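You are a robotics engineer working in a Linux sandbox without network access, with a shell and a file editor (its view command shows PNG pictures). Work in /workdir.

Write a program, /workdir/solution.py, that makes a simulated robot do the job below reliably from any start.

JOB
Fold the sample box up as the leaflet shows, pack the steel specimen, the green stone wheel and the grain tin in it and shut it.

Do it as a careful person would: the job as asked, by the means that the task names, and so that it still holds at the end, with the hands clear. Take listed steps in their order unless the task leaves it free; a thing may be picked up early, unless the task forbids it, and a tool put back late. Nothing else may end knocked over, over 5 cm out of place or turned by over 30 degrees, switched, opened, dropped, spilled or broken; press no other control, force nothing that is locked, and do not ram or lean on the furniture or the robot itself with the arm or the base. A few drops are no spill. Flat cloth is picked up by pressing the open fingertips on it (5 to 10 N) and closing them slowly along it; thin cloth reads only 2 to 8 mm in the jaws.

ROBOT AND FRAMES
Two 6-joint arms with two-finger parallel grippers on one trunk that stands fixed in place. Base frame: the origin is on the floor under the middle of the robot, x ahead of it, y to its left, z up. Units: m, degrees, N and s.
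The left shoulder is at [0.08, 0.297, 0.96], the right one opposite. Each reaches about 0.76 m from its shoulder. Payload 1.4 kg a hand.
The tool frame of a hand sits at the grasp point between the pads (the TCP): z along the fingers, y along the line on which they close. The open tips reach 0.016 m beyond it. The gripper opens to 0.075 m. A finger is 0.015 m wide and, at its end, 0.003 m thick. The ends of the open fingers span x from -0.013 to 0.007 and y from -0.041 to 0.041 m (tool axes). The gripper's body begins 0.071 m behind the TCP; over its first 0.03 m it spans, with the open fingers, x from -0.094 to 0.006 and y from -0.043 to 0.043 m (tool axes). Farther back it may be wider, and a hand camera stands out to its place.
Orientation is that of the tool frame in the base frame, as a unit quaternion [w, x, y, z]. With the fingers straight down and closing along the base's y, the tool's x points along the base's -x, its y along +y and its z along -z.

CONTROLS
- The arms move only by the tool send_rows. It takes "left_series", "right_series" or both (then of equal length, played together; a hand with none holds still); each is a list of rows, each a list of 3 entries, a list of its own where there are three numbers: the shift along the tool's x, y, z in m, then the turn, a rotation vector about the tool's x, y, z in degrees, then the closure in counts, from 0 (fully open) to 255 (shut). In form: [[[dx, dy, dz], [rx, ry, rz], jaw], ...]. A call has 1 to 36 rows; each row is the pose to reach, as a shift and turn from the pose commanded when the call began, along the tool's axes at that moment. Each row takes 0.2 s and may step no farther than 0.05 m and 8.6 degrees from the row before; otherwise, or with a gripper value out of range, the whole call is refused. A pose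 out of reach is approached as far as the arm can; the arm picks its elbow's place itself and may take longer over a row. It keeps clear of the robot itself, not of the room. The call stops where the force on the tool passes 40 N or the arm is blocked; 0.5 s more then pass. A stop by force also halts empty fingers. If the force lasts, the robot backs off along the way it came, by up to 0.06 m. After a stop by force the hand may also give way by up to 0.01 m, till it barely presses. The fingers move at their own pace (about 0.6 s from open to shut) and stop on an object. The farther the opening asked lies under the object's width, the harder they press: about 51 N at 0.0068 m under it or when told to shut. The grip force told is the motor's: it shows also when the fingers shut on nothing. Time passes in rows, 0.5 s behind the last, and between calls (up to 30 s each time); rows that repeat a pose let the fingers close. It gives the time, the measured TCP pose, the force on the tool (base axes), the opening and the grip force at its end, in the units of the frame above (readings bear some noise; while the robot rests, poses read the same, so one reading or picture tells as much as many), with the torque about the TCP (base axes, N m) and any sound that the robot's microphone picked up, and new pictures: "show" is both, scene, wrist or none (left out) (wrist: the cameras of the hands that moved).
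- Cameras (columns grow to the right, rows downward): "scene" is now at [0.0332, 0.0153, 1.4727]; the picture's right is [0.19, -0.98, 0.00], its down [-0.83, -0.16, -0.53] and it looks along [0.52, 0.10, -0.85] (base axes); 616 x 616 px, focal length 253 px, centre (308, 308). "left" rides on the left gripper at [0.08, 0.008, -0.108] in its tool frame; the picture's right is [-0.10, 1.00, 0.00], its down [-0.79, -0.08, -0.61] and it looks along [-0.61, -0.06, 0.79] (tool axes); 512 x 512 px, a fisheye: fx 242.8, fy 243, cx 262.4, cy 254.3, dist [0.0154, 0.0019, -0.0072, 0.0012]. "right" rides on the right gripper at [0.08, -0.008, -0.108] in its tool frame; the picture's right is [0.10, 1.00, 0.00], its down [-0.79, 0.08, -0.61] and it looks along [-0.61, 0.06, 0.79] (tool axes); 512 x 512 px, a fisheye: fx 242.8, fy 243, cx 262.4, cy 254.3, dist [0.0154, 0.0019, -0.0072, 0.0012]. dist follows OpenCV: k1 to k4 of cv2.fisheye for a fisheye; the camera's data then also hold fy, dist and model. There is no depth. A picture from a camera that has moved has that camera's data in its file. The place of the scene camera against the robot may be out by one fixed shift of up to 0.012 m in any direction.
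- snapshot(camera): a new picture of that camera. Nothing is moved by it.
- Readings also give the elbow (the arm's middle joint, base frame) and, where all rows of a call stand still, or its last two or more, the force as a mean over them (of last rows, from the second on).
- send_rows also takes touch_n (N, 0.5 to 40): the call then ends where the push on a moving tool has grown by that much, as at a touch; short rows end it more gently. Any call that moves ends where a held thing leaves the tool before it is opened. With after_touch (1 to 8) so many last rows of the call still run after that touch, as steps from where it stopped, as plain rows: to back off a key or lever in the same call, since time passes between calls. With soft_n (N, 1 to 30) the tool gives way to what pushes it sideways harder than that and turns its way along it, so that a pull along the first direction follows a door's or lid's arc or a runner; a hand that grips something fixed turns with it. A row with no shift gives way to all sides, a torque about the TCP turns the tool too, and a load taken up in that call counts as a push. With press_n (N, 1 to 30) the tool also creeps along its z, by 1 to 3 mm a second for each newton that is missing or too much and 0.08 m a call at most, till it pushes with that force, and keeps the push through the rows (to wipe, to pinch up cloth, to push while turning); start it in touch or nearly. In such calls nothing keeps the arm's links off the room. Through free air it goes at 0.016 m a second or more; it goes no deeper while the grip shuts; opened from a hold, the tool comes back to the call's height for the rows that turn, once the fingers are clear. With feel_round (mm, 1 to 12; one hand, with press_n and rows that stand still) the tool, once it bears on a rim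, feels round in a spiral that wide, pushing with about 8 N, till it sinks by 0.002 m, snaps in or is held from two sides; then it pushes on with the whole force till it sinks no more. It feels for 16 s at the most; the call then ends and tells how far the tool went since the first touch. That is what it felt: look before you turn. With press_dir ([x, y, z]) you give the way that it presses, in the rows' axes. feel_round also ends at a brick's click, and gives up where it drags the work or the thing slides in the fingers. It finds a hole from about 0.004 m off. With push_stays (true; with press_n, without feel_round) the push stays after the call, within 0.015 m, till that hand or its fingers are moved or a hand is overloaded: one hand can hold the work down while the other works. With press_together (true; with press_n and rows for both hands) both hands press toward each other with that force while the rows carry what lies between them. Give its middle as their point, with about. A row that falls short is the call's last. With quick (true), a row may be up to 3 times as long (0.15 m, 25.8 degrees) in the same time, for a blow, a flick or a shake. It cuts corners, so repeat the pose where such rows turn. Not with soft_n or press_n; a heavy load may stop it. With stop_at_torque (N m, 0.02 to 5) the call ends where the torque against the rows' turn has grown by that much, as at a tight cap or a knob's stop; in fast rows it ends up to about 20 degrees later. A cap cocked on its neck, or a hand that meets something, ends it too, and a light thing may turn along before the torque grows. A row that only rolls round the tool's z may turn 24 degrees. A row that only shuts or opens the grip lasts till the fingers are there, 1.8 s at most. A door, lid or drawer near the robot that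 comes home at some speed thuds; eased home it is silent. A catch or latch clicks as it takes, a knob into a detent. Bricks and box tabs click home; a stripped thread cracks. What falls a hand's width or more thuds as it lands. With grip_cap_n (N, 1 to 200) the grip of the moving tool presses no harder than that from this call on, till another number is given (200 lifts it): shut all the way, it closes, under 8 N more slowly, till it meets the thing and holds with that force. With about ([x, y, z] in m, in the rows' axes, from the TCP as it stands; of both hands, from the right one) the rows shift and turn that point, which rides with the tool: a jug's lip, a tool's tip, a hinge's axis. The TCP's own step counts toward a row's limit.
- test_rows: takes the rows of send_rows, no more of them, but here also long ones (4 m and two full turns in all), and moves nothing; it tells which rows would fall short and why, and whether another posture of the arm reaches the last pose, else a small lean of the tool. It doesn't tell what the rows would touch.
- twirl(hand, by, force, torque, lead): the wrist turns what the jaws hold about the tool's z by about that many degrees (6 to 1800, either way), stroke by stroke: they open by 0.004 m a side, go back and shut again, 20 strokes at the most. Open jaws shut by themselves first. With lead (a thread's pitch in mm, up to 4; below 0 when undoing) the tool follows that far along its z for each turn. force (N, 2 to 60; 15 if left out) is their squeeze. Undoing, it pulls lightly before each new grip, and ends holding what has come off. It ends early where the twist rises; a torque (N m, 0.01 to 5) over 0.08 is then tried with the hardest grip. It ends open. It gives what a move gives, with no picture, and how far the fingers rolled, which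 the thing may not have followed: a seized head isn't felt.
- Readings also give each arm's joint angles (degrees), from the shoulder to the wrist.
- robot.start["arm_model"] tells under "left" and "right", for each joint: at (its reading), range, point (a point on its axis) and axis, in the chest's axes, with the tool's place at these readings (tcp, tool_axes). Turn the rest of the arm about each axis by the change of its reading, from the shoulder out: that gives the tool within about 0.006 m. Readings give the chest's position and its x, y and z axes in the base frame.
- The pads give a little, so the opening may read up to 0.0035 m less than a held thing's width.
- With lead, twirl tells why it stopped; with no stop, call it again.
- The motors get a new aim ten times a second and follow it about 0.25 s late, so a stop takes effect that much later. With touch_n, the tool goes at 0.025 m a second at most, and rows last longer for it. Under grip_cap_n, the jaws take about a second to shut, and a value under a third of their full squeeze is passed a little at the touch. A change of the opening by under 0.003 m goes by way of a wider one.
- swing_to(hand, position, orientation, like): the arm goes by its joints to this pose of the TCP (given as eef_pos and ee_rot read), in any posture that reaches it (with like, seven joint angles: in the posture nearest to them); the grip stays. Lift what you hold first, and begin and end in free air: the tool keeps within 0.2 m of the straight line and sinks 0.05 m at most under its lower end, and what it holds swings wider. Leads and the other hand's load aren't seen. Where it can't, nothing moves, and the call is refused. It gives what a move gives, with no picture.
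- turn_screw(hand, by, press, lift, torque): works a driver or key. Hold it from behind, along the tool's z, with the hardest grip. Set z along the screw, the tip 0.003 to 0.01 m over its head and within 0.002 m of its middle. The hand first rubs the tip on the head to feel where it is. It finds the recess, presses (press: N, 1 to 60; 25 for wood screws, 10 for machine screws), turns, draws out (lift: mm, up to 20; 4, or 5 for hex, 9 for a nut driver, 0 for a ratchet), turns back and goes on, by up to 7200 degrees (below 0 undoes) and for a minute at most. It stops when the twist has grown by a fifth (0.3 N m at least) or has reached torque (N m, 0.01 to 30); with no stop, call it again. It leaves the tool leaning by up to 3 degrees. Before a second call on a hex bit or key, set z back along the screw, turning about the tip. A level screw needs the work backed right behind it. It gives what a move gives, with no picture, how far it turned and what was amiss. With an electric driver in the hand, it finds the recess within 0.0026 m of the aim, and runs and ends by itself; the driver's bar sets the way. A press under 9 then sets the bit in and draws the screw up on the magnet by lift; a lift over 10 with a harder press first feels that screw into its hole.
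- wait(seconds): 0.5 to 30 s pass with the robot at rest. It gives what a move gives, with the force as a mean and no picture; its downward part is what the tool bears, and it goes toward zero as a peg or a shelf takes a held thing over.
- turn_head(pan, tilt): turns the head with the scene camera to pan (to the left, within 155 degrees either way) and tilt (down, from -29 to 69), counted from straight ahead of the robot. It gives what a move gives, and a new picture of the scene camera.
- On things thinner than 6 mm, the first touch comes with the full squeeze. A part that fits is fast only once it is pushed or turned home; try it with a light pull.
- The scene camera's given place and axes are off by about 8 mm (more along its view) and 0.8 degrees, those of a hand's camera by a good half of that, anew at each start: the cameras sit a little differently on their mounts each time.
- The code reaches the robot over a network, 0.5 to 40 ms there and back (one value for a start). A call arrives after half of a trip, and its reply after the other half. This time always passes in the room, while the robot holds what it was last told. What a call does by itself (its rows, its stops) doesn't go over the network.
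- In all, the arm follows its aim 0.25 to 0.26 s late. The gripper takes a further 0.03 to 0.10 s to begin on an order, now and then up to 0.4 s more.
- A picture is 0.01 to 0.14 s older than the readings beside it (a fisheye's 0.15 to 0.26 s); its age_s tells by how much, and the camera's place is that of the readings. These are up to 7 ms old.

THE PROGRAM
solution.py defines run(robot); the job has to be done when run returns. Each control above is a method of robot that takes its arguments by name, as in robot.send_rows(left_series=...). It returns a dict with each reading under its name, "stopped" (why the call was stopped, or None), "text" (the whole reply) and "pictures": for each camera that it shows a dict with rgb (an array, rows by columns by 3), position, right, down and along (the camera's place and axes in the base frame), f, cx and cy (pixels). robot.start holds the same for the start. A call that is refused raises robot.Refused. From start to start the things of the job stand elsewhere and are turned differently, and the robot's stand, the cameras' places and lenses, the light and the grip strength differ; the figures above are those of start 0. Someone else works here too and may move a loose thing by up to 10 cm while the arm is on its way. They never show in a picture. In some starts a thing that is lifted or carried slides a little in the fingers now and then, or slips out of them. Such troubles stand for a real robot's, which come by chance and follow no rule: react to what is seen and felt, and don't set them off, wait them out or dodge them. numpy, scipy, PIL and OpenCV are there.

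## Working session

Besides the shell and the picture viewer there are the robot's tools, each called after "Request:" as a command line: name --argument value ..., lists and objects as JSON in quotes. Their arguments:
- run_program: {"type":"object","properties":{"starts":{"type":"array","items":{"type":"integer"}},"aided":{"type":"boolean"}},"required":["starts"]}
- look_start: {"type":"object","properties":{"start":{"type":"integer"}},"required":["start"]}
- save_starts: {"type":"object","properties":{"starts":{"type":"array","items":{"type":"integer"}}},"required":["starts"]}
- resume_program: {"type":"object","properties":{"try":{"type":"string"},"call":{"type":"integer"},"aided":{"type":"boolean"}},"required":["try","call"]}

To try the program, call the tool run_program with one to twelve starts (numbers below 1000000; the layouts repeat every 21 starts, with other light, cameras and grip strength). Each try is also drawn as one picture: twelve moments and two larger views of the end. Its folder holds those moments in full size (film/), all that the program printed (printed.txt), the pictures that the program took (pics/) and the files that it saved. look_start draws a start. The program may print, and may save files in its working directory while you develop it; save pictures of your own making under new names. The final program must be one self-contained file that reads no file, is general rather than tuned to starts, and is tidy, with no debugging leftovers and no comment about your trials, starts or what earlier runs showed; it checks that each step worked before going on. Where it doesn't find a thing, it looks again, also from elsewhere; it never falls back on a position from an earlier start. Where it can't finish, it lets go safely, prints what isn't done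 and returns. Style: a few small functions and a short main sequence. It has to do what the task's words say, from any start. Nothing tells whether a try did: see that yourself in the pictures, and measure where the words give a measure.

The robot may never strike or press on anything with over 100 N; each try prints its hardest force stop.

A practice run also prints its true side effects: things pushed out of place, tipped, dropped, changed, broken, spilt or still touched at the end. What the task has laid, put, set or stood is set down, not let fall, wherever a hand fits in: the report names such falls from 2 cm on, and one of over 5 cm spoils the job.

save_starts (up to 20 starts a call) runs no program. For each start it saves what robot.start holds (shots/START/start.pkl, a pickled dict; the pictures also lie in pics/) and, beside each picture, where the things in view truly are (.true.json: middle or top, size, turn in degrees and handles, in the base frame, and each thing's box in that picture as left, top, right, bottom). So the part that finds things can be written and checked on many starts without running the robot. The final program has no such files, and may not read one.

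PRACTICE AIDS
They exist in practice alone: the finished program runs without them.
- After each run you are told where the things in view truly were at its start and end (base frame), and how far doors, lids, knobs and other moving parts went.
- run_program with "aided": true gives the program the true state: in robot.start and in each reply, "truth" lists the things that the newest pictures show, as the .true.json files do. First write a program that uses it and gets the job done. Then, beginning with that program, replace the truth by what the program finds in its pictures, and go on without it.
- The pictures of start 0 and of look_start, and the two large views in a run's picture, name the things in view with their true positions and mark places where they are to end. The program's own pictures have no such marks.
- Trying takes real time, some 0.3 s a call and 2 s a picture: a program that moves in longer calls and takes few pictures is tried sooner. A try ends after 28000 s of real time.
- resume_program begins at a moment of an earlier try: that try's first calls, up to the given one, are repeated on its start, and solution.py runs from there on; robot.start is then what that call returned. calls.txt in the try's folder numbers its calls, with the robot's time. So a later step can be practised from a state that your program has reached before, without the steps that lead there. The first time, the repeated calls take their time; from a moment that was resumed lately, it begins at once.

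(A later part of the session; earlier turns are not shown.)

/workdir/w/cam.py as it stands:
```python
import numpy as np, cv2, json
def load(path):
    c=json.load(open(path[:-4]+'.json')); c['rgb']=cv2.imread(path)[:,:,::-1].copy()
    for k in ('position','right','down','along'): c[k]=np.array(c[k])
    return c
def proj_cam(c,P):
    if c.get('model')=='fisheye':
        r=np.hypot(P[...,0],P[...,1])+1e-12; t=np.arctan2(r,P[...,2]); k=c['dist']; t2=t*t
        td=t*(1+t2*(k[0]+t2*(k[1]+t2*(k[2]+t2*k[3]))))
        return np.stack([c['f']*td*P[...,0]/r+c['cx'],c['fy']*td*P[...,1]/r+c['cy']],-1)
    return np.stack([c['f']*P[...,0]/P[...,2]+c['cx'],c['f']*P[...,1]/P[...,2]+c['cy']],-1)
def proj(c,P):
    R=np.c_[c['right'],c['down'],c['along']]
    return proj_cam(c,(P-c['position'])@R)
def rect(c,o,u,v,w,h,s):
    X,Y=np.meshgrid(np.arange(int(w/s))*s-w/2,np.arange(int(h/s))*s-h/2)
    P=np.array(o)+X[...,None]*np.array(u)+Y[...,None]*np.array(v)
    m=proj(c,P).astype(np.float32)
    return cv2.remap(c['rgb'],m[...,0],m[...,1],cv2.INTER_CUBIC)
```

View /workdir/w/a.png

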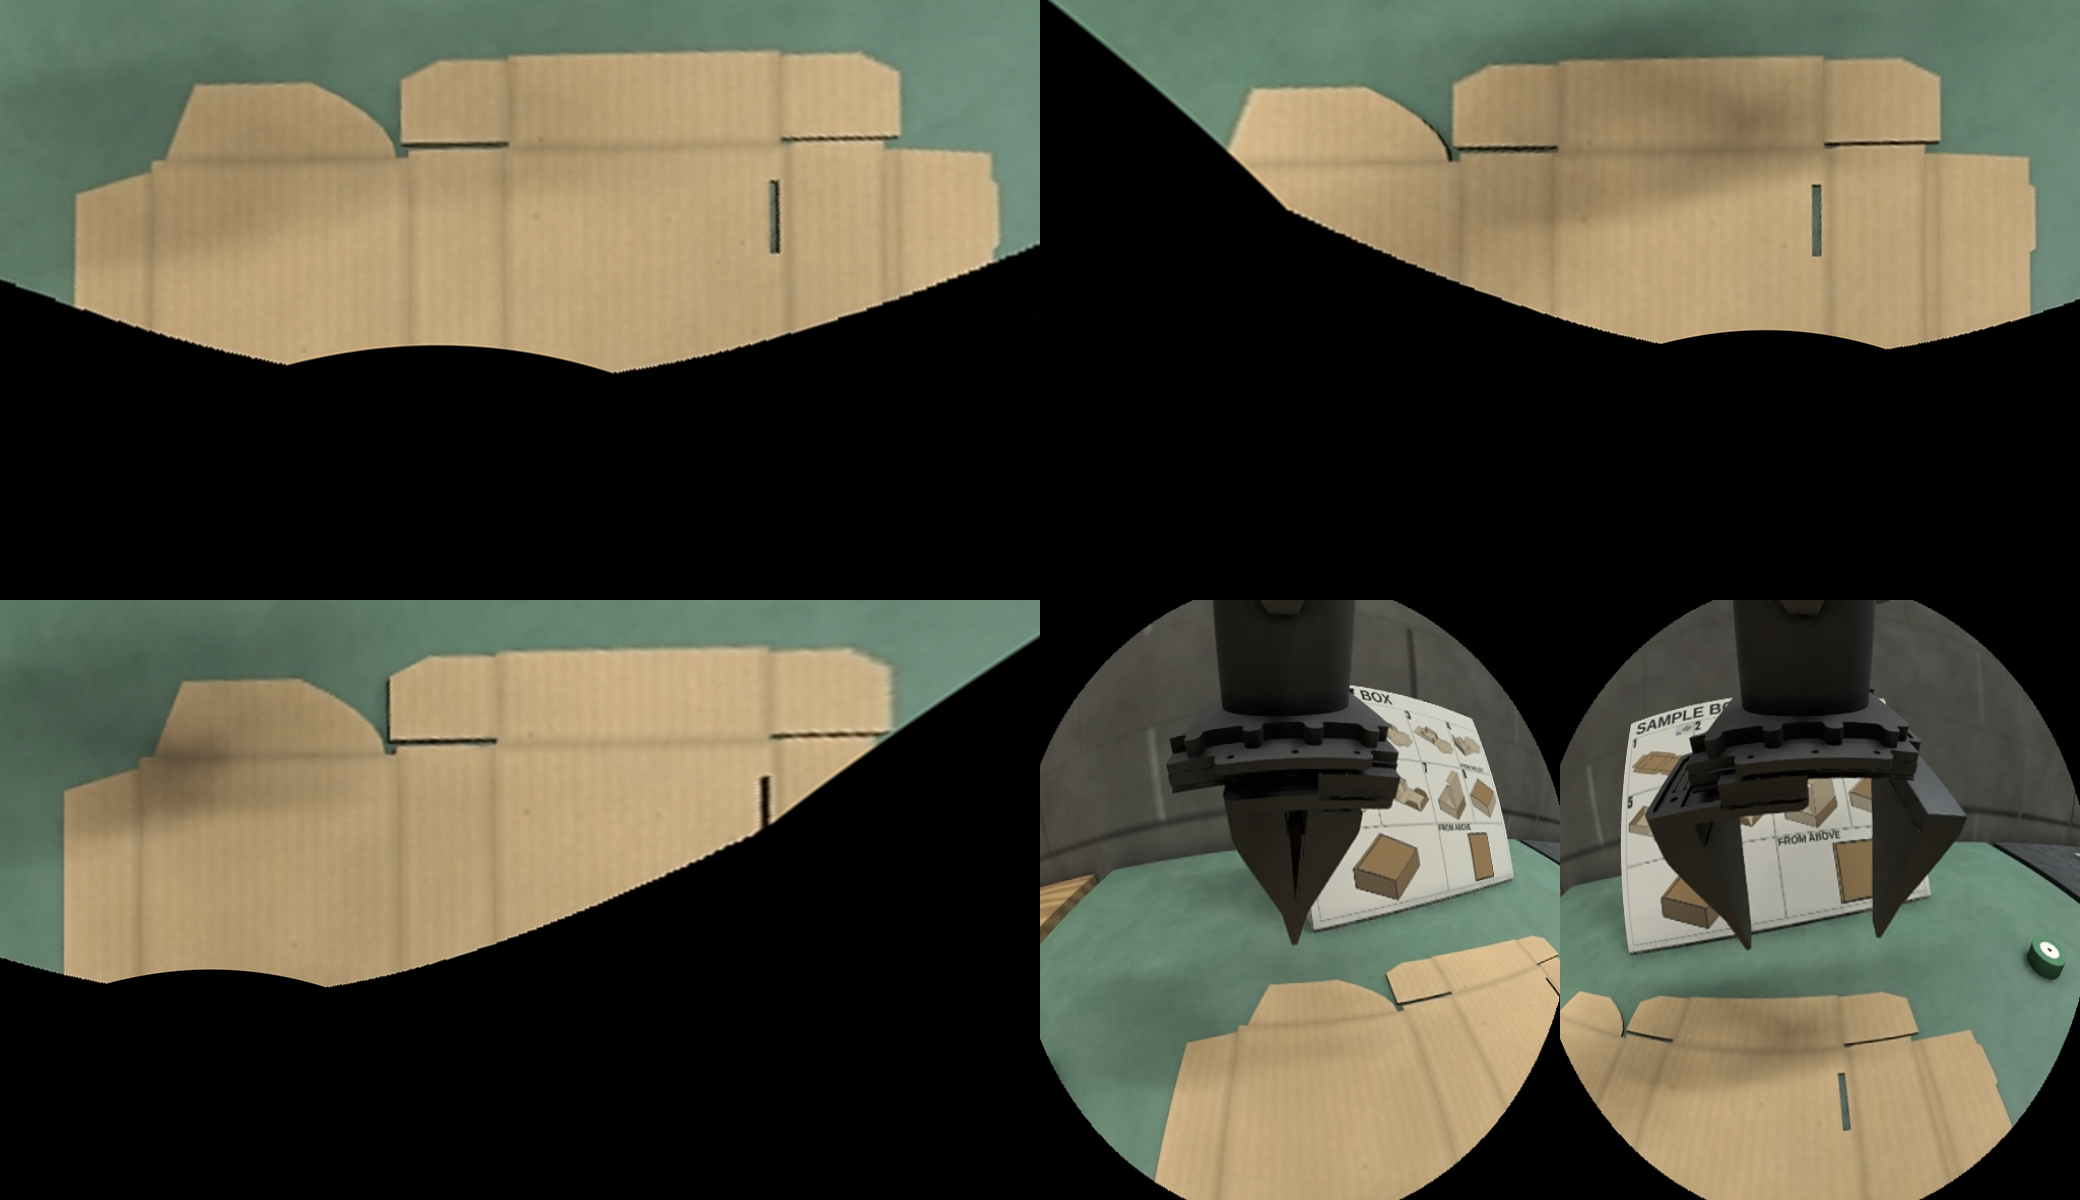

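```bash
cd /workdir; cat > w/lib0.py <<'E'
import numpy as np, cv2, pickle, time
from scipy.spatial.transform import Rotation as Rot
np.set_printoptions(suppress=True,precision=4,linewidth=200)
HANDS=('left','right')
def rot_of(q): return Rot.from_quat([q[1],q[2],q[3],q[0]]).as_matrix()
def unit(v): v=np.array(v,float); return v/np.linalg.norm(v)
def pose(p,R=np.eye(3)):
    T=np.eye(4); T[:3,:3]=R; T[:3,3]=p; return T
def frame(z,x):
    z=unit(z); x=np.array(x,float); x=unit(x-z*(x@z)); return np.c_[x,np.cross(z,x),z]
def turn(axis,deg): return Rot.from_rotvec(unit(axis)*deg,degrees=True).as_matrix()
inv=np.linalg.inv
def between(A,B,s):
    rv=Rot.from_matrix(A[:3,:3].T@B[:3,:3]).as_rotvec()
    return pose(A[:3,3]+(B[:3,3]-A[:3,3])*s,A[:3,:3]@Rot.from_rotvec(rv*s).as_matrix())
def gap(A,B): return np.linalg.norm(A[:3,3]-B[:3,3]),np.degrees(Rot.from_matrix(A[:3,:3].T@B[:3,:3]).magnitude())
class Rig:
    def __init__(s,robot):
        s.robot=robot; s.r=robot.start; s.log=[]
        s.cmd={h:s.read(h) for h in HANDS}; s.jaw={h:0 for h in HANDS}
    def read(s,h): return pose(s.r[h+'_eef_pos'],rot_of(s.r[h+'_ee_rot']))
    def call(s,name,**k):
        r=getattr(s.robot,name)(**k)
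        if 'left_eef_pos' in r: s.r=r
        s.log.append((name,{a:b for a,b in r.items() if a!='pictures'},dict(s.cmd)))
        return r
    def go(s,h,*path,jaw=None,step=0.03,deg=7,rest=0,**k):
        if jaw is not None: s.jaw[h]=jaw
        P=[];A=s.cmd[h]
        for B in path:
            d,a=gap(A,B); n=int(max(d/step,a/deg)-1e-6)+1
            P+=[between(A,B,(i+1)/n) for i in range(n)]; A=B
        P+=[A]*rest
        while P:
            Q,P=P[:36],P[36:]; I=inv(s.cmd[h])
            rows=[[(I@T)[:3,3].tolist(),Rot.from_matrix((I@T)[:3,:3]).as_rotvec(degrees=True).tolist(),s.jaw[h]] for T in Q]
            s.cmd[h]=Q[-1]
            kk=dict(k)
            if P: kk.pop('show',None)
            r=s.call('send_rows',**{h+'_series':rows},**kk)
            if r['stopped']: s.cmd[h]=s.read(h); break
        return r
    def say(s,h,tag=''):
        r=s.r; T=s.read(h); C=s.cmd[h]
        print(f"{tag:10s} t={r['t']:.1f} {h[0]} p={T[:3,3]} e={((T[:3,3]-C[:3,3])*1000).round(1)} a={gap(T,C)[1]:.1f} F={r[h+'_ft_force']} w={r[h+'_width']}",r['stopped'] or '',[ (k,v) for k,v in r.items() if 'reach' in k or 'sound' in k])
def angles(r):
    return {t['name'][11:]:t['now'] for t in r.get('truth',[]) if 'now' in t}
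def boxpose(r):
    for t in r.get('truth',[]):
        if t['name']=='sample box': return t['centre'],t['yaw'],t['tilt']
E
cat > w/e1.py <<'E'
def run(robot):
    g=Rig(robot); t0=time.time()
    D=frame([0,0,-1],[-1,0,0])
    print(robot.test_rows(left_series=[[[0,0,0.01],[0,0,0],0]]))
    r=g.go('left',pose([0.4,0.3,0.95],D)); print('truth' in r, len(r.get('truth',[])))
    g.go('right',pose([0.42,-0.2,0.80],D),jaw=255); g.say('right')
    for z in np.arange(0.772,0.742,-0.003):
        g.go('right',pose([0.42,-0.2,z],D),rest=1); g.say('right',f'{z:.3f}')
    g.go('right',pose([0.42,-0.2,0.79],D)); g.say('right','up')
    r=g.go('right',pose([0.42,-0.2,0.74],D),touch_n=3,step=0.003); g.say('right','touch'); print(r['text'])
    g.call('wait',seconds=1); g.say('right','wait')
    g.go('right',pose([0,0,0.03])@g.cmd['right']); g.say('right','up')
    r=g.go('right',g.cmd['right'],press_n=10,rest=15); g.say('right','press'); print(r['text'])
    g.call('wait',seconds=1); g.say('right','wait')
    g.go('right',pose([0,0,0.03])@g.cmd['right']); g.say('right','up')
    print(time.time()-t0)
    r=g.call('swing_to',hand='right',position=[0.45,-0.08,0.9],orientation=[0,0,1,0]); g.cmd['right']=pose([0.45,-0.08,0.9],D); g.say('right','swing')
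    print(time.time()-t0)
    L=frame([0.2,-1,-0.5],[0,0,1])
    g.go('left',pose([0.42,0.2,0.9],D))
    L=frame([0.2,-1,-0.9],[0,-0.1,-1])
    g.go('left',pose([0.44,0.035,0.88],frame([0.3,-1,-1.3],[-0.2,0.6,-1])),show='both'); g.say('left')
    g.go('right',g.cmd['right'],jaw=0,rest=3); r=g.call('snapshot',camera='left'); print(r.keys())
    g.go('right',pose([0.45,-0.08,0.9],turn([0,0,1],80)@D)); g.call('snapshot',camera='left')
    g.go('right',g.cmd['right'],jaw=255,rest=3); g.call('snapshot',camera='left')
    print(time.time()-t0)
    pickle.dump(g.log,open('log.pkl','wb'))
E
cat w/lib0.py w/e1.py > solution.py
```

```text
(no output)
```

Request:
run_program --starts '[12]' --aided true

```text
start 12: the program ran to its end; ended at 39 s after 30 calls; force stops 0; side effects: none; picture: runs/004_start12/film.png
truly, at the start (base frame, m): sample box middle [0.43, 0.06, 0.741], turned -4.0 degrees; steel specimen middle [0.324, -0.35, 0.75], turned -97.0 degrees; sample box inside top [0.43, 0.062, 0.743], turned -4.0 degrees; green stone wheel middle [0.525, -0.265, 0.749], turned 171.0 degrees; grain tin middle [0.44, 0.485, 0.749], turned 126.0 degrees; sample box left front ear middle [0.317, -0.029, 0.741], turned to -0.0 degrees (shut 90.0, open 0.0); sample box inner wall middle [0.418, -0.089, 0.741], turned to 0.0 degrees (shut 90.0, open 0.0); sample box wall top middle [0.42, -0.063, 0.741], turned to -0.0 degrees (shut 90.0, open 0.0); sample box front wall middle [0.422, -0.035, 0.741], turned to -0.0 degrees (shut 90.0, open 0.0); sample box left side middle [0.324, 0.068, 0.741], turned to -0.0 degrees (shut 90.0, open 0.0); sample box right front ear middle [0.528, -0.045, 0.741], turned to -0.0 degrees (shut 90.0, open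 0.0); sample box left lid wing middle [0.349, 0.256, 0.741], turned to 0.0 degrees (shut 90.0, open 0.0); sample box lid flap middle [0.45, 0.332, 0.741], turned to 0.0 degrees (shut 90.0, open 0.0); sample box left back ear middle [0.331, 0.163, 0.741], turned to 0.0 degrees (shut 90.0, open 0.0); sample box right side middle [0.535, 0.052, 0.741], turned to -0.0 degrees (shut 90.0, open 0.0); sample box lid middle [0.443, 0.246, 0.741], turned to 0.0 degrees (shut 90.0, open 0.0)
truly, at the end (base frame, m): sample box middle [0.43, 0.06, 0.741], turned -4.0 degrees; steel specimen middle [0.324, -0.35, 0.75], turned -97.0 degrees; sample box inside top [0.43, 0.062, 0.743], turned -4.0 degrees; green stone wheel middle [0.525, -0.265, 0.749], turned 171.0 degrees; grain tin middle [0.44, 0.485, 0.749], turned 126.0 degrees; sample box front wall middle [0.422, -0.035, 0.741], turned to -0.0 degrees (shut 90.0, open 0.0); sample box inner wall middle [0.418, -0.089, 0.741], turned to 0.0 degrees (shut 90.0, open 0.0); sample box wall top middle [0.42, -0.063, 0.741], turned to -0.0 degrees (shut 90.0, open 0.0); sample box right side middle [0.535, 0.052, 0.741], turned to -0.0 degrees (shut 90.0, open 0.0); sample box right front ear middle [0.528, -0.045, 0.741], turned to -0.0 degrees (shut 90.0, open 0.0); sample box left side middle [0.324, 0.068, 0.741], turned to -0.0 degrees (shut 90.0, open 0.0); sample box back wall middle [0.437, 0.156, 0.741], turned to -0.0 degrees (shut 90.0, open 0.0); sample box left front ear middle [0.317, -0.029, 0.741], turned to -0.0 degrees (shut 90.0, open 0.0); sample box right back ear middle [0.542, 0.147, 0.741], turned to 0.0 degrees (shut 90.0, open 0.0); sample box left back ear middle [0.331, 0.163, 0.741], turned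 to 0.0 degrees (shut 90.0, open 0.0); sample box lid middle [0.443, 0.246, 0.741], turned to 0.0 degrees (shut 90.0, open 0.0)
truly, parts that move: sample box left front ear turns from 90 (shut) to 0 (open) degrees: -0 at the start, -0 to -0 on the way, -0 at the end; sample box inner wall turns from 90 (shut) to 0 (open) degrees: 0 at the start, 0 to 0 on the way, 0 at the end; sample box wall top turns from 90 (shut) to 0 (open) degrees: -0 at the start, -0 to -0 on the way, -0 at the end; sample box front wall turns from 90 (shut) to 0 (open) degrees: -0 at the start, -0 to -0 on the way, -0 at the end; sample box left side turns from 90 (shut) to 0 (open) degrees: -0 at the start, -0 to -0 on the way, -0 at the end; sample box right front ear turns from 90 (shut) to 0 (open) degrees: -0 at the start, -0 to -0 on the way, -0 at the end; sample box left lid wing turns from 90 (shut) to 0 (open) degrees: 0 at the start, 0 to 0 on the way, 0 at the end; sample box lid flap turns from 90 (shut) to 0 (open) degrees: 0 at the start, 0 to 0 on the way, 0 at the end
ft_width: 0.075
left_grip_force: 0.1
left_joint angles: [-0.1, 24.6, 0.0, 81.2, 74.2, 90.1, -0.1]
left_elbow: [0.1909, 0.301, 1.2003]
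right_eef_pos: [0.4208, -0.1995, 0.756]
right_ee_rot: [0.002, -0.002, 1.0, 0.001]
right_ft_force: [0.7, -0.2, 0.5]
right_ft_torque: [-0.02, 0.01, -0.02]
right_width: 0.0
right_grip_force: 42.7
right_joint angles: [13.9, 46.2, 0.0, 93.0, 40.6, 89.9, 13.8]
right_elbow: [0.2624, -0.2481, 1.1442]
right joints allow a turn about the tool's z of: [100.0, -130.0]
chest position: [-0.0001, -0.0001, 0.9601]
chest axes: [[1.0, 0.0, 0.0], [0.0, 1.0, 0.0], [0.0, 0.0, 1.0]]
head pan, tilt: [4.2, 64.4]
stopped in row 15 (right hand): the force on the tool changed by as much as was asked; the commanded pose now lies on the row's line, as far along as the tool got
wait       t=20.2 r p=[ 0.4208 -0.1996  0.7561] e=[ 0.  -0.1  0.1] a=0.2 F=[1.3, 0.2, 0.4] w=0.0  []
up         t=20.9 r p=[ 0.4178 -0.2007  0.781 ] e=[-3.  -1.2 -5. ] a=0.7 F=[-1.1, -0.8, -0.2] w=0.0  []
press      t=24.6 r p=[ 0.4212 -0.1995  0.7553] e=[  0.4   0.  -30.7] a=0.1 F=[-0.9, -0.4, 9.2] w=0.0  []
t: 24.6
left_eef_pos: [0.3979, 0.301, 0.9505]
left_ee_rot: [-0.001, 0.0, 1.0, 0.001]
left_ft_force: [0.3, -1.7, 0.1]
left_mean force: [0.09, 0.14, 0.07]
left_ft_torque: [0.01, -0.03, 0.02]
left_width: 0.075
left_grip_force: 0.0
left_joint angles: [-0.1, 24.6, 0.0, 81.2, 74.2, 90.1, -0.1]
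left_elbow: [0.1909, 0.301, 1.2003]
right_eef_pos: [0.4212, -0.1995, 0.7553]
right_ee_rot: [0.002, -0.001, 1.0, 0.001]
right_ft_force: [-0.9, -0.4, 9.2]
right_mean force: [-0.76, -0.24, 4.4]
right_ft_torque: [-0.03, 0.05, 0.0]
right_width: 0.0
right_grip_force: 42.8
right_joint angles: [13.9, 46.4, 0.0, 92.9, 40.5, 89.9, 13.8]
right_elbow: [0.2643, -0.2488, 1.1407]
right joints allow a turn about the tool's z of: [100.0, -130.0]
chest position: [-0.0002, 0.0, 0.9601]
chest axes: [[1.0, 0.0, 0.0001], [0.0, 1.0, -0.0001], [-0.0001, 0.0001, 1.0]]
head pan, tilt: [4.2, 64.4]
wait       t=26.1 r p=[ 0.4212 -0.1995  0.7553] e=[  0.4   0.  -30.7] a=0.1 F=[-1.5, -0.4, 8.8] w=0.0  []
up         t=26.8 r p=[ 0.4151 -0.2006  0.7605] e=[ -5.7  -1.1 -55.5] a=1.4 F=[1.3, 1.0, -1.5] w=0.0  []
25.86980938911438
swing      t=28.1 r p=[ 0.4484 -0.0799  0.9004] e=[-1.6  0.1  0.4] a=0.4 F=[-0.2, -0.6, -1.8] w=0.0  []
27.04829430580139
           t=32.3 l p=[0.4389 0.0371 0.8852] e=[-1.1  2.1  5.2] a=0.8 F=[0.0, -0.1, 0.7] w=0.075  []
dict_keys(['stopped', 'text', 'taken', 'truth', 'pictures'])
43.53974795341492
```

```bash
cd /workdir; cat runs/004*/printed.txt | grep -v "^left_\|^chest\|^head" | cut -c1-400; ls runs/004*/pics
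```

```text
{'stopped': None, 'text': 'every row is in reach', 'every row is in reach': '', 'truth': [{'name': 'sample box', 'centre': [0.43, 0.06, 0.741], 'size': [0.163, 0.143, 0.003], 'yaw': -4.0, 'tilt': 0, 'foot_top_z': [0.74, 0.743]}, {'name': 'steel specimen', 'centre': [0.324, -0.35, 0.75], 'size': [0.055, 0.02, 0.02], 'yaw': -97.0, 'tilt': 0, 'foot_top_z': [0.74, 0.76]}, {'name': 'sample box inside',
True 16
           t=4.3 r p=[ 0.4176 -0.199   0.8017] e=[-2.4  1.   1.7] a=0.2 F=[-1.0, 0.0, 0.0] w=0.0  []
0.772      t=5.2 r p=[ 0.4208 -0.1982  0.774 ] e=[0.8 1.8 2. ] a=0.4 F=[-0.5, 0.2, -0.3] w=0.0  []
0.769      t=6.1 r p=[ 0.421  -0.1983  0.7711] e=[1.  1.7 2.1] a=0.4 F=[0.1, -0.1, 0.9] w=0.0  []
0.766      t=7.0 r p=[ 0.4213 -0.1981  0.7688] e=[1.3 1.9 2.8] a=0.3 F=[0.4, -0.9, -0.1] w=0.0  []
0.763      t=7.9 r p=[ 0.4215 -0.1982  0.7667] e=[1.5 1.8 3.7] a=0.4 F=[-0.4, -0.4, 1.0] w=0.0  []
0.760      t=8.8 r p=[ 0.4211 -0.1987  0.7628] e=[1.1 1.3 2.8] a=0.3 F=[-0.3, -1.0, -1.0] w=0.0  []
0.757      t=9.7 r p=[ 0.4217 -0.1984  0.7598] e=[1.7 1.6 2.8] a=0.4 F=[0.8, 0.0, 0.0] w=0.0  []
0.754      t=10.7 r p=[ 0.421  -0.1986  0.7566] e=[1.  1.4 2.6] a=0.3 F=[0.0, -0.1, 0.7] w=0.0  []
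0.751      t=11.6 r p=[ 0.4213 -0.1985  0.7558] e=[1.3 1.5 4.8] a=0.4 F=[-0.8, 0.2, 3.1] w=0.0  []
0.748      t=12.5 r p=[ 0.4213 -0.1986  0.7557] e=[1.3 1.4 7.7] a=0.4 F=[-0.9, 0.3, 3.6] w=0.0  []
0.745      t=13.4 r p=[ 0.4213 -0.1985  0.7555] e=[ 1.3  1.5 10.5] a=0.4 F=[-0.5, 0.0, 5.0] w=0.0  []
0.742      t=14.3 r p=[ 0.4213 -0.1985  0.7554] e=[ 1.3  1.5 13.4] a=0.4 F=[-1.6, -0.2, 5.2] w=0.0  []
up         t=15.2 r p=[ 0.4181 -0.1997  0.788 ] e=[-1.9  0.3 -2. ] a=0.4 F=[0.1, -1.2, -1.0] w=0.0  []
touch      t=18.7 r p=[ 0.4208 -0.1995  0.756 ] e=[0. 0. 0.] a=0.0 F=[0.7, -0.2, 0.5] w=0.0 stopped in row 15 (right hand): the force on the tool changed by as much as was asked; the commanded pose now lies on the row's line, as far along as the tool got []
t: 18.7
right_eef_pos: [0.4208, -0.1995, 0.756]
right_ee_rot: [0.002, -0.002, 1.0, 0.001]
right_ft_force: [0.7, -0.2, 0.5]
right_ft_torque: [-0.02, 0.01, -0.02]
right_width: 0.0
right_grip_force: 42.7
right_joint angles: [13.9, 46.2, 0.0, 93.0, 40.6, 89.9, 13.8]
right_elbow: [0.2624, -0.2481, 1.1442]
right joints allow a turn about the tool's z of: [100.0, -130.0]
stopped in row 15 (right hand): the force on the tool changed by as much as was asked; the commanded pose now lies on the row's line, as far along as the tool got
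wait       t=20.2 r p=[ 0.4208 -0.1996  0.7561] e=[ 0.  -0.1  0.1] a=0.2 F=[1.3, 0.2, 0.4] w=0.0  []
up         t=20.9 r p=[ 0.4178 -0.2007  0.781 ] e=[-3.  -1.2 -5. ] a=0.7 F=[-1.1, -0.8, -0.2] w=0.0  []
press      t=24.6 r p=[ 0.4212 -0.1995  0.7553] e=[  0.4   0.  -30.7] a=0.1 F=[-0.9, -0.4, 9.2] w=0.0  []
t: 24.6
right_eef_pos: [0.4212, -0.1995, 0.7553]
right_ee_rot: [0.002, -0.001, 1.0, 0.001]
right_ft_force: [-0.9, -0.4, 9.2]
right_mean force: [-0.76, -0.24, 4.4]
right_ft_torque: [-0.03, 0.05, 0.0]
right_width: 0.0
right_grip_force: 42.8
right_joint angles: [13.9, 46.4, 0.0, 92.9, 40.5, 89.9, 13.8]
right_elbow: [0.2643, -0.2488, 1.1407]
right joints allow a turn about the tool's z of: [100.0, -130.0]
wait       t=26.1 r p=[ 0.4212 -0.1995  0.7553] e=[  0.4   0.  -30.7] a=0.1 F=[-1.5, -0.4, 8.8] w=0.0  []
up         t=26.8 r p=[ 0.4151 -0.2006  0.7605] e=[ -5.7  -1.1 -55.5] a=1.4 F=[1.3, 1.0, -1.5] w=0.0  []
25.86980938911438
swing      t=28.1 r p=[ 0.4484 -0.0799  0.9004] e=[-1.6  0.1  0.4] a=0.4 F=[-0.2, -0.6, -1.8] w=0.0  []
27.04829430580139
           t=32.3 l p=[0.4389 0.0371 0.8852] e=[-1.1  2.1  5.2] a=0.8 F=[0.0, -0.1, 0.7] w=0.075  []
dict_keys(['stopped', 'text', 'taken', 'truth', 'pictures'])
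43.53974795341492
000_left.json
000_left.png
000_right.json
000_right.png
000_scene.json
000_scene.png
028_left.json
028_left.png
028_scene.json
028_scene.png
030_left.json
030_left.png
032_left.json
032_left.png
035_left.json
035_left.png
```

```bash
cd /workdir; cat > w/mont.py <<'E'
import sys,glob
from PIL import Image, ImageDraw
def mont(files,out='/workdir/w/a.png',cols=3,size=512,crop=None):
    rows=(len(files)+cols-1)//cols
    im=Image.new('RGB',(cols*size,rows*size))
    for i,f in enumerate(files):
        a=Image.open(f)
        if 'scene' in f and crop: a=a.crop(crop)
        a=a.resize((size,size),Image.LANCZOS)
        if 'left' in f or 'right' in f: a=a.rotate(180)
        ImageDraw.Draw(a).text((4,4),f.split('/')[-1],fill=(255,255,0))
        im.paste(a,((i%cols)*size,(i//cols)*size))
    im.save(out)
if __name__=='__main__':
    run=sorted(glob.glob('/workdir/runs/%s*'%sys.argv[1]))[-1]
    fs=sorted(glob.glob(run+'/pics/*.png'))
    fs=[f for f in fs if '/000_' not in f]
    kw=dict(a.split('=') for a in sys.argv[2:])
    if 'cam' in kw: fs=[f for f in fs if any(c in f for c in kw['cam'].split(','))]
    if 'sel' in kw: fs=eval('fs[%s]'%kw['sel'])
    print([f.split('/')[-1][:-4] for f in fs])
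    mont(fs,cols=int(kw.get('cols',3)),size=int(kw.get('size',512)),crop=eval(kw.get('crop','(170,130,450,410)')))
E
python3 w/mont.py 004
```

```text
['028_left', '028_scene', '030_left', '032_left', '035_left']
```

View /workdir/w/a.png

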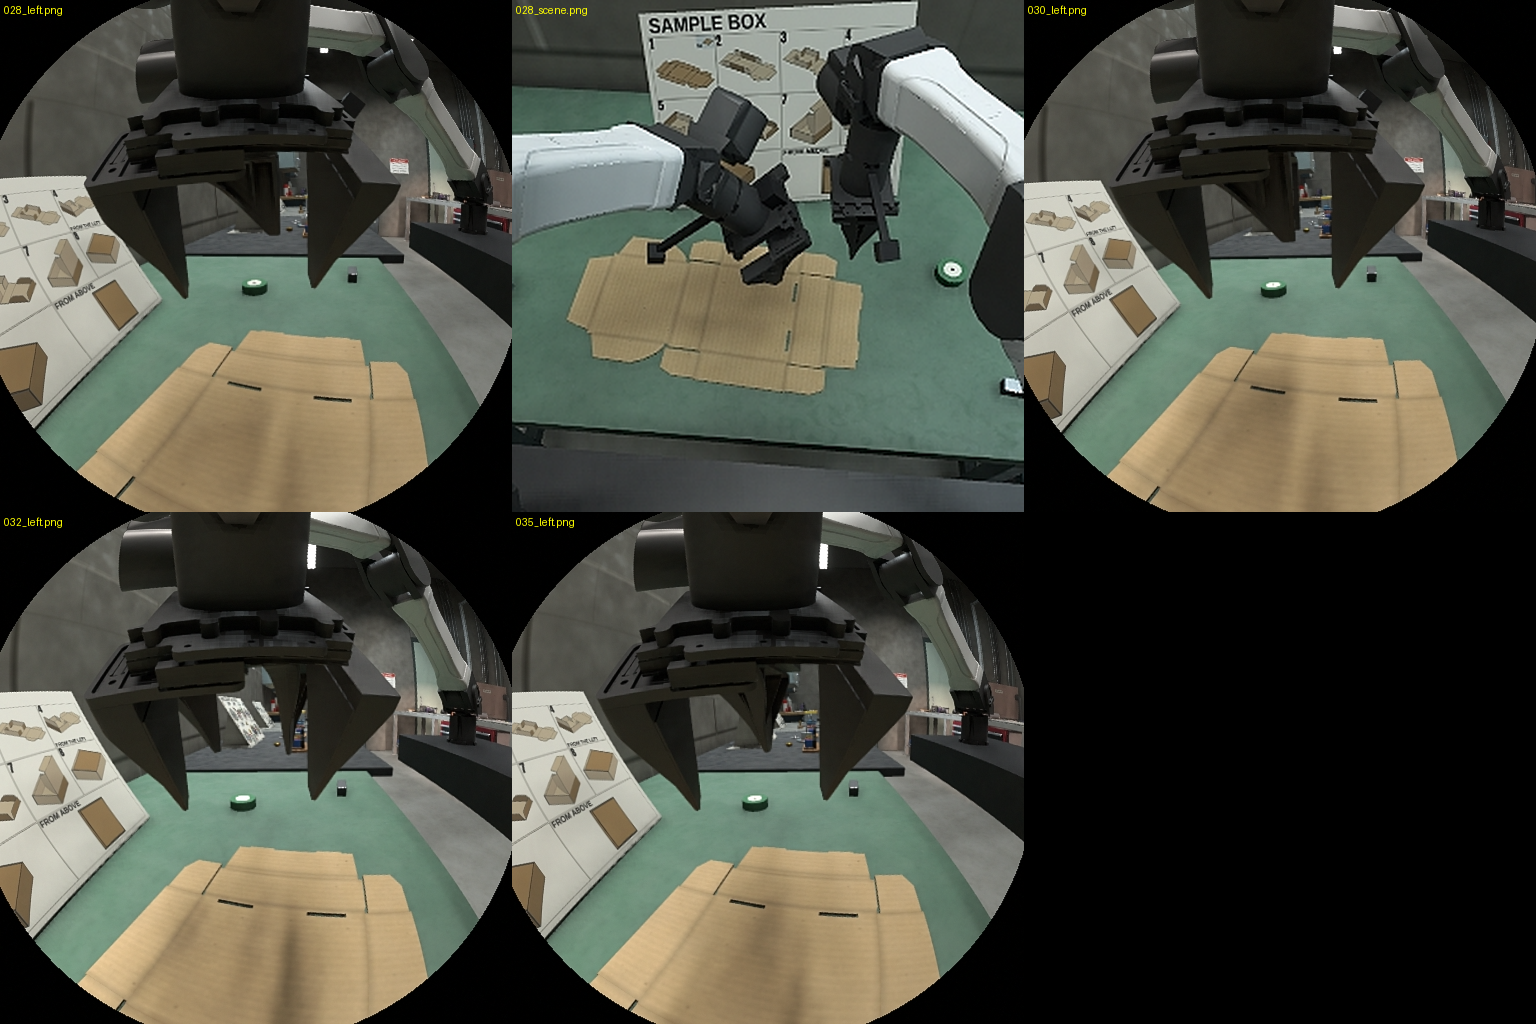

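```bash
cd /workdir; cat > w/kin.py <<'E'
import numpy as np,pickle,sys
sys.path.insert(0,'/workdir/w')
from lib0 import *
def fk_poe(m,q):
    T=pose(m['tcp'],np.array(m['tool_axes']).T)
    for i in range(6,-1,-1):
        if i==2: continue
        R=turn(m['axis'][i],q[i]-m['at'][i]); p=np.array(m['point'][i])
        T=pose(p-R@p,R)@T
    return pose([0,0,0.96])@T
if __name__=='__main__':
    for s in (0,12,5):
        st=pickle.load(open(f'/workdir/shots/{s}/start.pkl','rb'))
        for h in HANDS:
            m=st['arm_model'][h]
            q0=[0,0,0,90,0,90,0]
            pts=[]
            for j in range(7):
                p=np.array(m['point'][j]); a=np.array(m['axis'][j])
                for i in range(j-1,-1,-1):
                    if i==2: continue
                    R=turn(m['axis'][i],q0[i]-m['at'][i]); c=np.array(m['point'][i]); p=c+R@(p-c); a=R@a
                print(h,j,p,a.round(3))
            print(fk_poe(m,q0), m['range'])
E
python3 w/kin.py | head -48
python3 - <<'E'
import sys; sys.path.insert(0,'/workdir/w')
from cam import *
from lib0 import *
log=pickle.load(open('/workdir/runs/004_start12/log.pkl','rb'))
r=[l[1] for l in log if l[1].get('t',0)>32][0]
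TL=pose(r['left_eef_pos'],rot_of(r['left_ee_rot'])); TR=pose(r['right_eef_pos'],rot_of(r['right_ee_rot']))
c=load('/workdir/runs/004_start12/pics/028_left.png')
c['rgb']=(255*(c['rgb']/255.)**0.5).astype(np.uint8)
ims=[]
for T,y in ((TL,0.0375),(TL,-0.0375),(TR,0)):
    im=rect(c,T[:3,:3]@[-0.04,y,-0.04]+T[:3,3],T[:3,0],T[:3,2],0.14,0.14,0.00025).copy()
    for k in range(0,560,40): cv2.line(im,(k,0),(k,560),(255,255,0) if k!=440 else (255,0,0),1); cv2.line(im,(0,k),(560,k),(255,255,0) if k!=440 else (255,0,0),1)
    ims.append(im)
cv2.imwrite('/workdir/w/a.png',np.hstack(ims)[:,:,::-1])
E
```

```text
left 0 [ 0.06    0.3    -0.0409] [ 0.  0. -1.]
left 1 [0.08 0.3  0.  ] [0. 1. 0.]
left 2 [0.08 0.3  0.  ] [0. 0. 0.]
left 3 [0.08  0.3   0.264] [0. 1. 0.]
left 4 [0.325  0.2999 0.324 ] [0. 1. 0.]
left 5 [0.3991 0.2999 0.3634] [-0.  0.  1.]
left 6 [0.4343 0.3    0.324 ] [-1.  0. -0.]
[[ 0.0001  0.0002  1.      0.5653]
 [ 0.      1.     -0.0002  0.2999]
 [-1.      0.      0.0001  1.2399]
 [ 0.      0.      0.      1.    ]] [[-148.0, 173.0], [-88.0, 118.0], [0.0, 0.0], [2.0, 175.0], [-88.0, 88.0], [2.0, 178.0], [-118.0, 118.0]]
right 0 [ 0.06   -0.3    -0.0409] [0. 0. 1.]
right 1 [ 0.08 -0.3   0.  ] [0. 1. 0.]
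right 2 [ 0.08 -0.3   0.  ] [0. 0. 0.]
right 3 [ 0.08  -0.3    0.264] [0. 1. 0.]
right 4 [ 0.325  -0.3     0.3239] [ 0.  1. -0.]
right 5 [ 0.399  -0.3001  0.3635] [ 0. -0. -1.]
right 6 [ 0.4343 -0.3     0.324 ] [ 1. -0.  0.]
[[ 0.0002  0.      1.      0.5653]
 [-0.0001  1.     -0.     -0.3001]
 [-1.     -0.0001  0.0001  1.24  ]
 [ 0.      0.      0.      1.    ]] [[-148.0, 173.0], [-88.0, 118.0], [0.0, 0.0], [2.0, 175.0], [-88.0, 88.0], [2.0, 178.0], [-118.0, 118.0]]
left 0 [ 0.06    0.3    -0.0409] [ 0.  0. -1.]
left 1 [0.08 0.3  0.  ] [0. 1. 0.]
left 2 [0.08 0.3  0.  ] [0. 0. 0.]
left 3 [0.08  0.3   0.264] [0. 1. 0.]
left 4 [0.325 0.3   0.324] [0. 1. 0.]
left 5 [0.3991 0.3    0.3635] [-0.  0.  1.]
left 6 [0.4343 0.3    0.3241] [-1. -0. -0.]
[[ 0.0001 -0.      1.      0.5653]
 [-0.0001  1.      0.      0.3   ]
 [-1.     -0.      0.      1.24  ]
 [ 0.      0.      0.      1.    ]] [[-148.0, 173.0], [-88.0, 118.0], [0.0, 0.0], [2.0, 175.0], [-88.0, 88.0], [2.0, 178.0], [-118.0, 118.0]]
right 0 [ 0.06   -0.3    -0.0409] [0. 0. 1.]
right 1 [ 0.08 -0.3  -0.  ] [0. 1. 0.]
right 2 [ 0.08 -0.3  -0.  ] [0. 0. 0.]
right 3 [ 0.08   -0.2999  0.264 ] [ 0.  1. -0.]
right 4 [ 0.325 -0.3    0.324] [ 0.  1. -0.]
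right 5 [ 0.399  -0.3     0.3635] [-0. -0. -1.]
right 6 [ 0.4343 -0.3     0.324 ] [ 1.  0. -0.]
[[-0.     -0.      1.      0.5654]
 [ 0.      1.      0.     -0.3   ]
 [-1.      0.     -0.      1.24  ]
 [ 0.      0.      0.      1.    ]] [[-148.0, 173.0], [-88.0, 118.0], [0.0, 0.0], [2.0, 175.0], [-88.0, 88.0], [2.0, 178.0], [-118.0, 118.0]]
left 0 [ 0.06    0.3    -0.0409] [ 0.  0. -1.]
left 1 [0.08 0.3  0.  ] [-0.  1.  0.]
left 2 [0.08 0.3  0.  ] [0. 0. 0.]
left 3 [0.08  0.3   0.264] [-0.  1. -0.]
```

View /workdir/w/a.png

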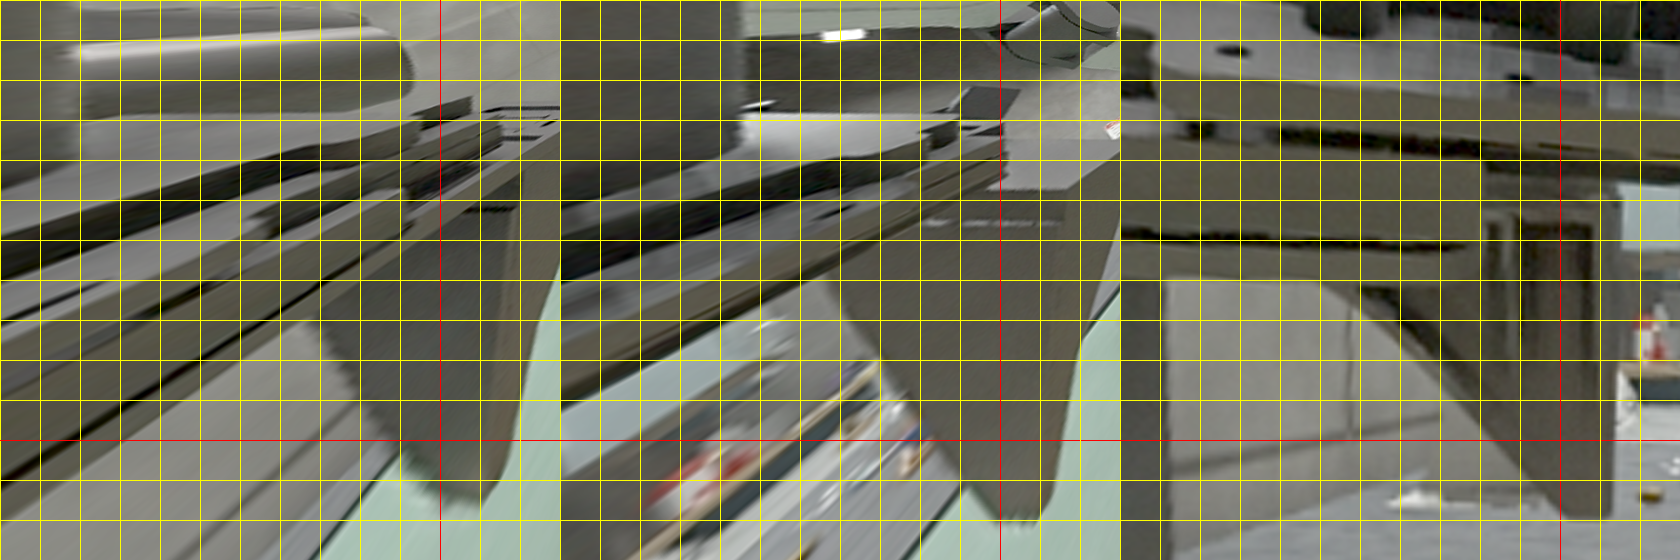

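```bash
cd /workdir; cat >> w/lib0.py <<'E'
SH={'left':0.3,'right':-0.3}
def ik(h,T):
    x,z=T[:3,0],T[:3,2]; W=T[:3,3]-0.1663*z-0.044*x-[0.06,SH[h],0.96]
    a=np.arctan2(W[1],W[0]); er=np.array([np.cos(a),np.sin(a),0]); et=np.array([-er[1],er[0],0]); ez=np.array([0,0,1.])
    psi=np.degrees(np.arcsin(np.clip(z@et,-1,1))); phi=np.arctan2(-z[2],z@er)
    r=W@er-0.074*np.cos(phi)-0.02; hgt=W[2]+0.074*np.sin(phi); d=np.hypot(r,hgt)
    L1,L2=0.264,0.2522
    c=(d*d-L1*L1-L2*L2)/(2*L1*L2); bend=np.degrees(np.arccos(np.clip(c,-1,1)))
    q2=np.degrees(np.arctan2(r,hgt)-np.arctan2(L2*np.sin(np.radians(bend)),L1+L2*np.cos(np.radians(bend))))
    q3=bend+13.76; q4=np.degrees(phi)+90-q2-q3
    xr=-np.sin(phi)*er-np.cos(phi)*ez; roll=np.degrees(np.arctan2(np.cross(xr,x)@z,xr@x))
    margin=min(88-abs(q4),88-abs(psi),118-abs(roll),(bend-15) if c<1 else -15-(d-L1-L2)*1000,175-q3)
    o=np.array([0.06,SH[h],0.96]); 
    pts=[o+0.02*er,o+(0.02+L1*np.sin(np.radians(q2)))*er+L1*np.cos(np.radians(q2))*ez,o+(r+0.02)*er+hgt*ez,o+W]
    return margin,np.array([np.degrees(a),q2,q3,q4,psi,roll]).round(1),pts
TIP=0.016
def tool(tip,z,x,off=(0,0)):
    R=frame(z,x); return pose(np.array(tip,float)-R@[off[0],off[1],TIP],R)
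def lean(d,deg):
    d=unit(d); return np.array([0,0,-np.cos(np.radians(deg))])+d*np.sin(np.radians(deg))
def true_box(r):
    c,y,_=boxpose(r); return pose([c[0],c[1],0.74],turn([0,0,1],y))
E
cat > w/e2.py <<'E'
def run(robot):
    g=Rig(robot); B=true_box(g.r)
    UP=lambda d:pose([0,0,d])
    def st(h,tag,*names):
        g.say(h,tag); a=angles(g.r); print('      ',{n:a.get(n) for n in names},boxpose(g.r),'tip',((inv(B)@g.read(h))@[0,0,TIP,1])[:3].round(4)*1000)
    H=B@tool([0,0.06,0.003],lean([0,-1,0],25),[-1,0,0])
    print(ik('left',H))
    g.go('left',UP(0.2)@H,UP(0.02)@H,jaw=255)
    g.go('left',UP(-0.03)@H,step=0.01,show='scene'); st('left','hold')
    # near side, pad as ramp
    def W(x,z,tilt=25):
        R=frame(lean([1,0,0],tilt),[0,-1,0]); s=np.sign(R[0,1])
        return B@tool([x,-0.04,z],R[:,2],R[:,0],off=(0,-s*0.0375))
    print(ik('right',W(-0.14,0)))
    g.go('right',UP(0.15)@W(-0.14,0),W(-0.14,0.02),jaw=0)
    g.go('right',W(-0.14,-0.005),step=0.01,show='both'); st('right','down','left side')
    g.go('right',W(-0.12,-0.005),step=0.005); st('right','push','left side')
    for a in (10,20,35,50,70):
        r=0.038
        g.go('right',W(-0.0815-r*np.cos(np.radians(a)),r*np.sin(np.radians(a))),step=0.004); st('right',f'arc{a}','left side')
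    for x in (-0.08,-0.068,-0.09,-0.12):
        g.go('right',W(x,0.035),step=0.005,show='both' if x==-0.068 else 'none'); st('right',f'x{x}','left side','left front ear','left back ear')
    g.call('wait',seconds=3); st('right','wait','left side')
    g.go('right',W(-0.12,0.12),show='both'); st('right','up','left side')
    # far side, straight edge as ramp
    def V(x,z,tilt=15): return B@tool([x,-0.04,z],lean([-1,0,0],tilt),[-1,0,0],off=(0.006,0))
    print(ik('right',V(0.14,0)))
    g.go('right',V(0.14,0.12),V(0.14,0.02),jaw=255)
    g.go('right',V(0.14,-0.005),step=0.01,show='both'); st('right','down','right side')
    g.go('right',V(0.12,-0.005),step=0.005); st('right','push','right side')
    for a in (10,20,35,50,70):
        r=0.038
        g.go('right',V(0.0815+r*np.cos(np.radians(a)),r*np.sin(np.radians(a))),step=0.004); st('right',f'arc{a}','right side')
    for x in (0.08,0.12,0.068,0.12,0.058,0.12):
        g.go('right',V(x,0.035),step=0.008); st('right',f'x{x}','right side','left side')
    g.go('right',V(0.12,0.12),show='both'); st('right','up','right side','left side')
    pickle.dump(g.log,open('log.pkl','wb'))
E
cat w/lib0.py w/e2.py > solution.py; python3 - <<'E'
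import sys; sys.path.insert(0,'/workdir/w')
from lib0 import *
log=pickle.load(open('/workdir/runs/004_start12/log.pkl','rb'))
for l in log[-7:-1:2]:
  r=l[1]
  if 't' in r:
   for h in HANDS: print(ik(h,pose(r[h+'_eef_pos'],rot_of(r[h+'_ee_rot'])))[:2],r[h+'_joint angles'])
E
```

```text
(np.float64(62.67443845910216), array([-28.8,  26. ,  98.8,  25. , -25.3,  36.1])) [28.9, 26.0, 0.0, 98.9, 24.9, 64.8, -36.1]
(np.float64(5.527005331960623), array([26.9, 54.5, 43. , 82.5,  0.3, 26.5])) [26.9, 54.5, 0.0, 43.0, 82.5, 89.8, 26.6]
```

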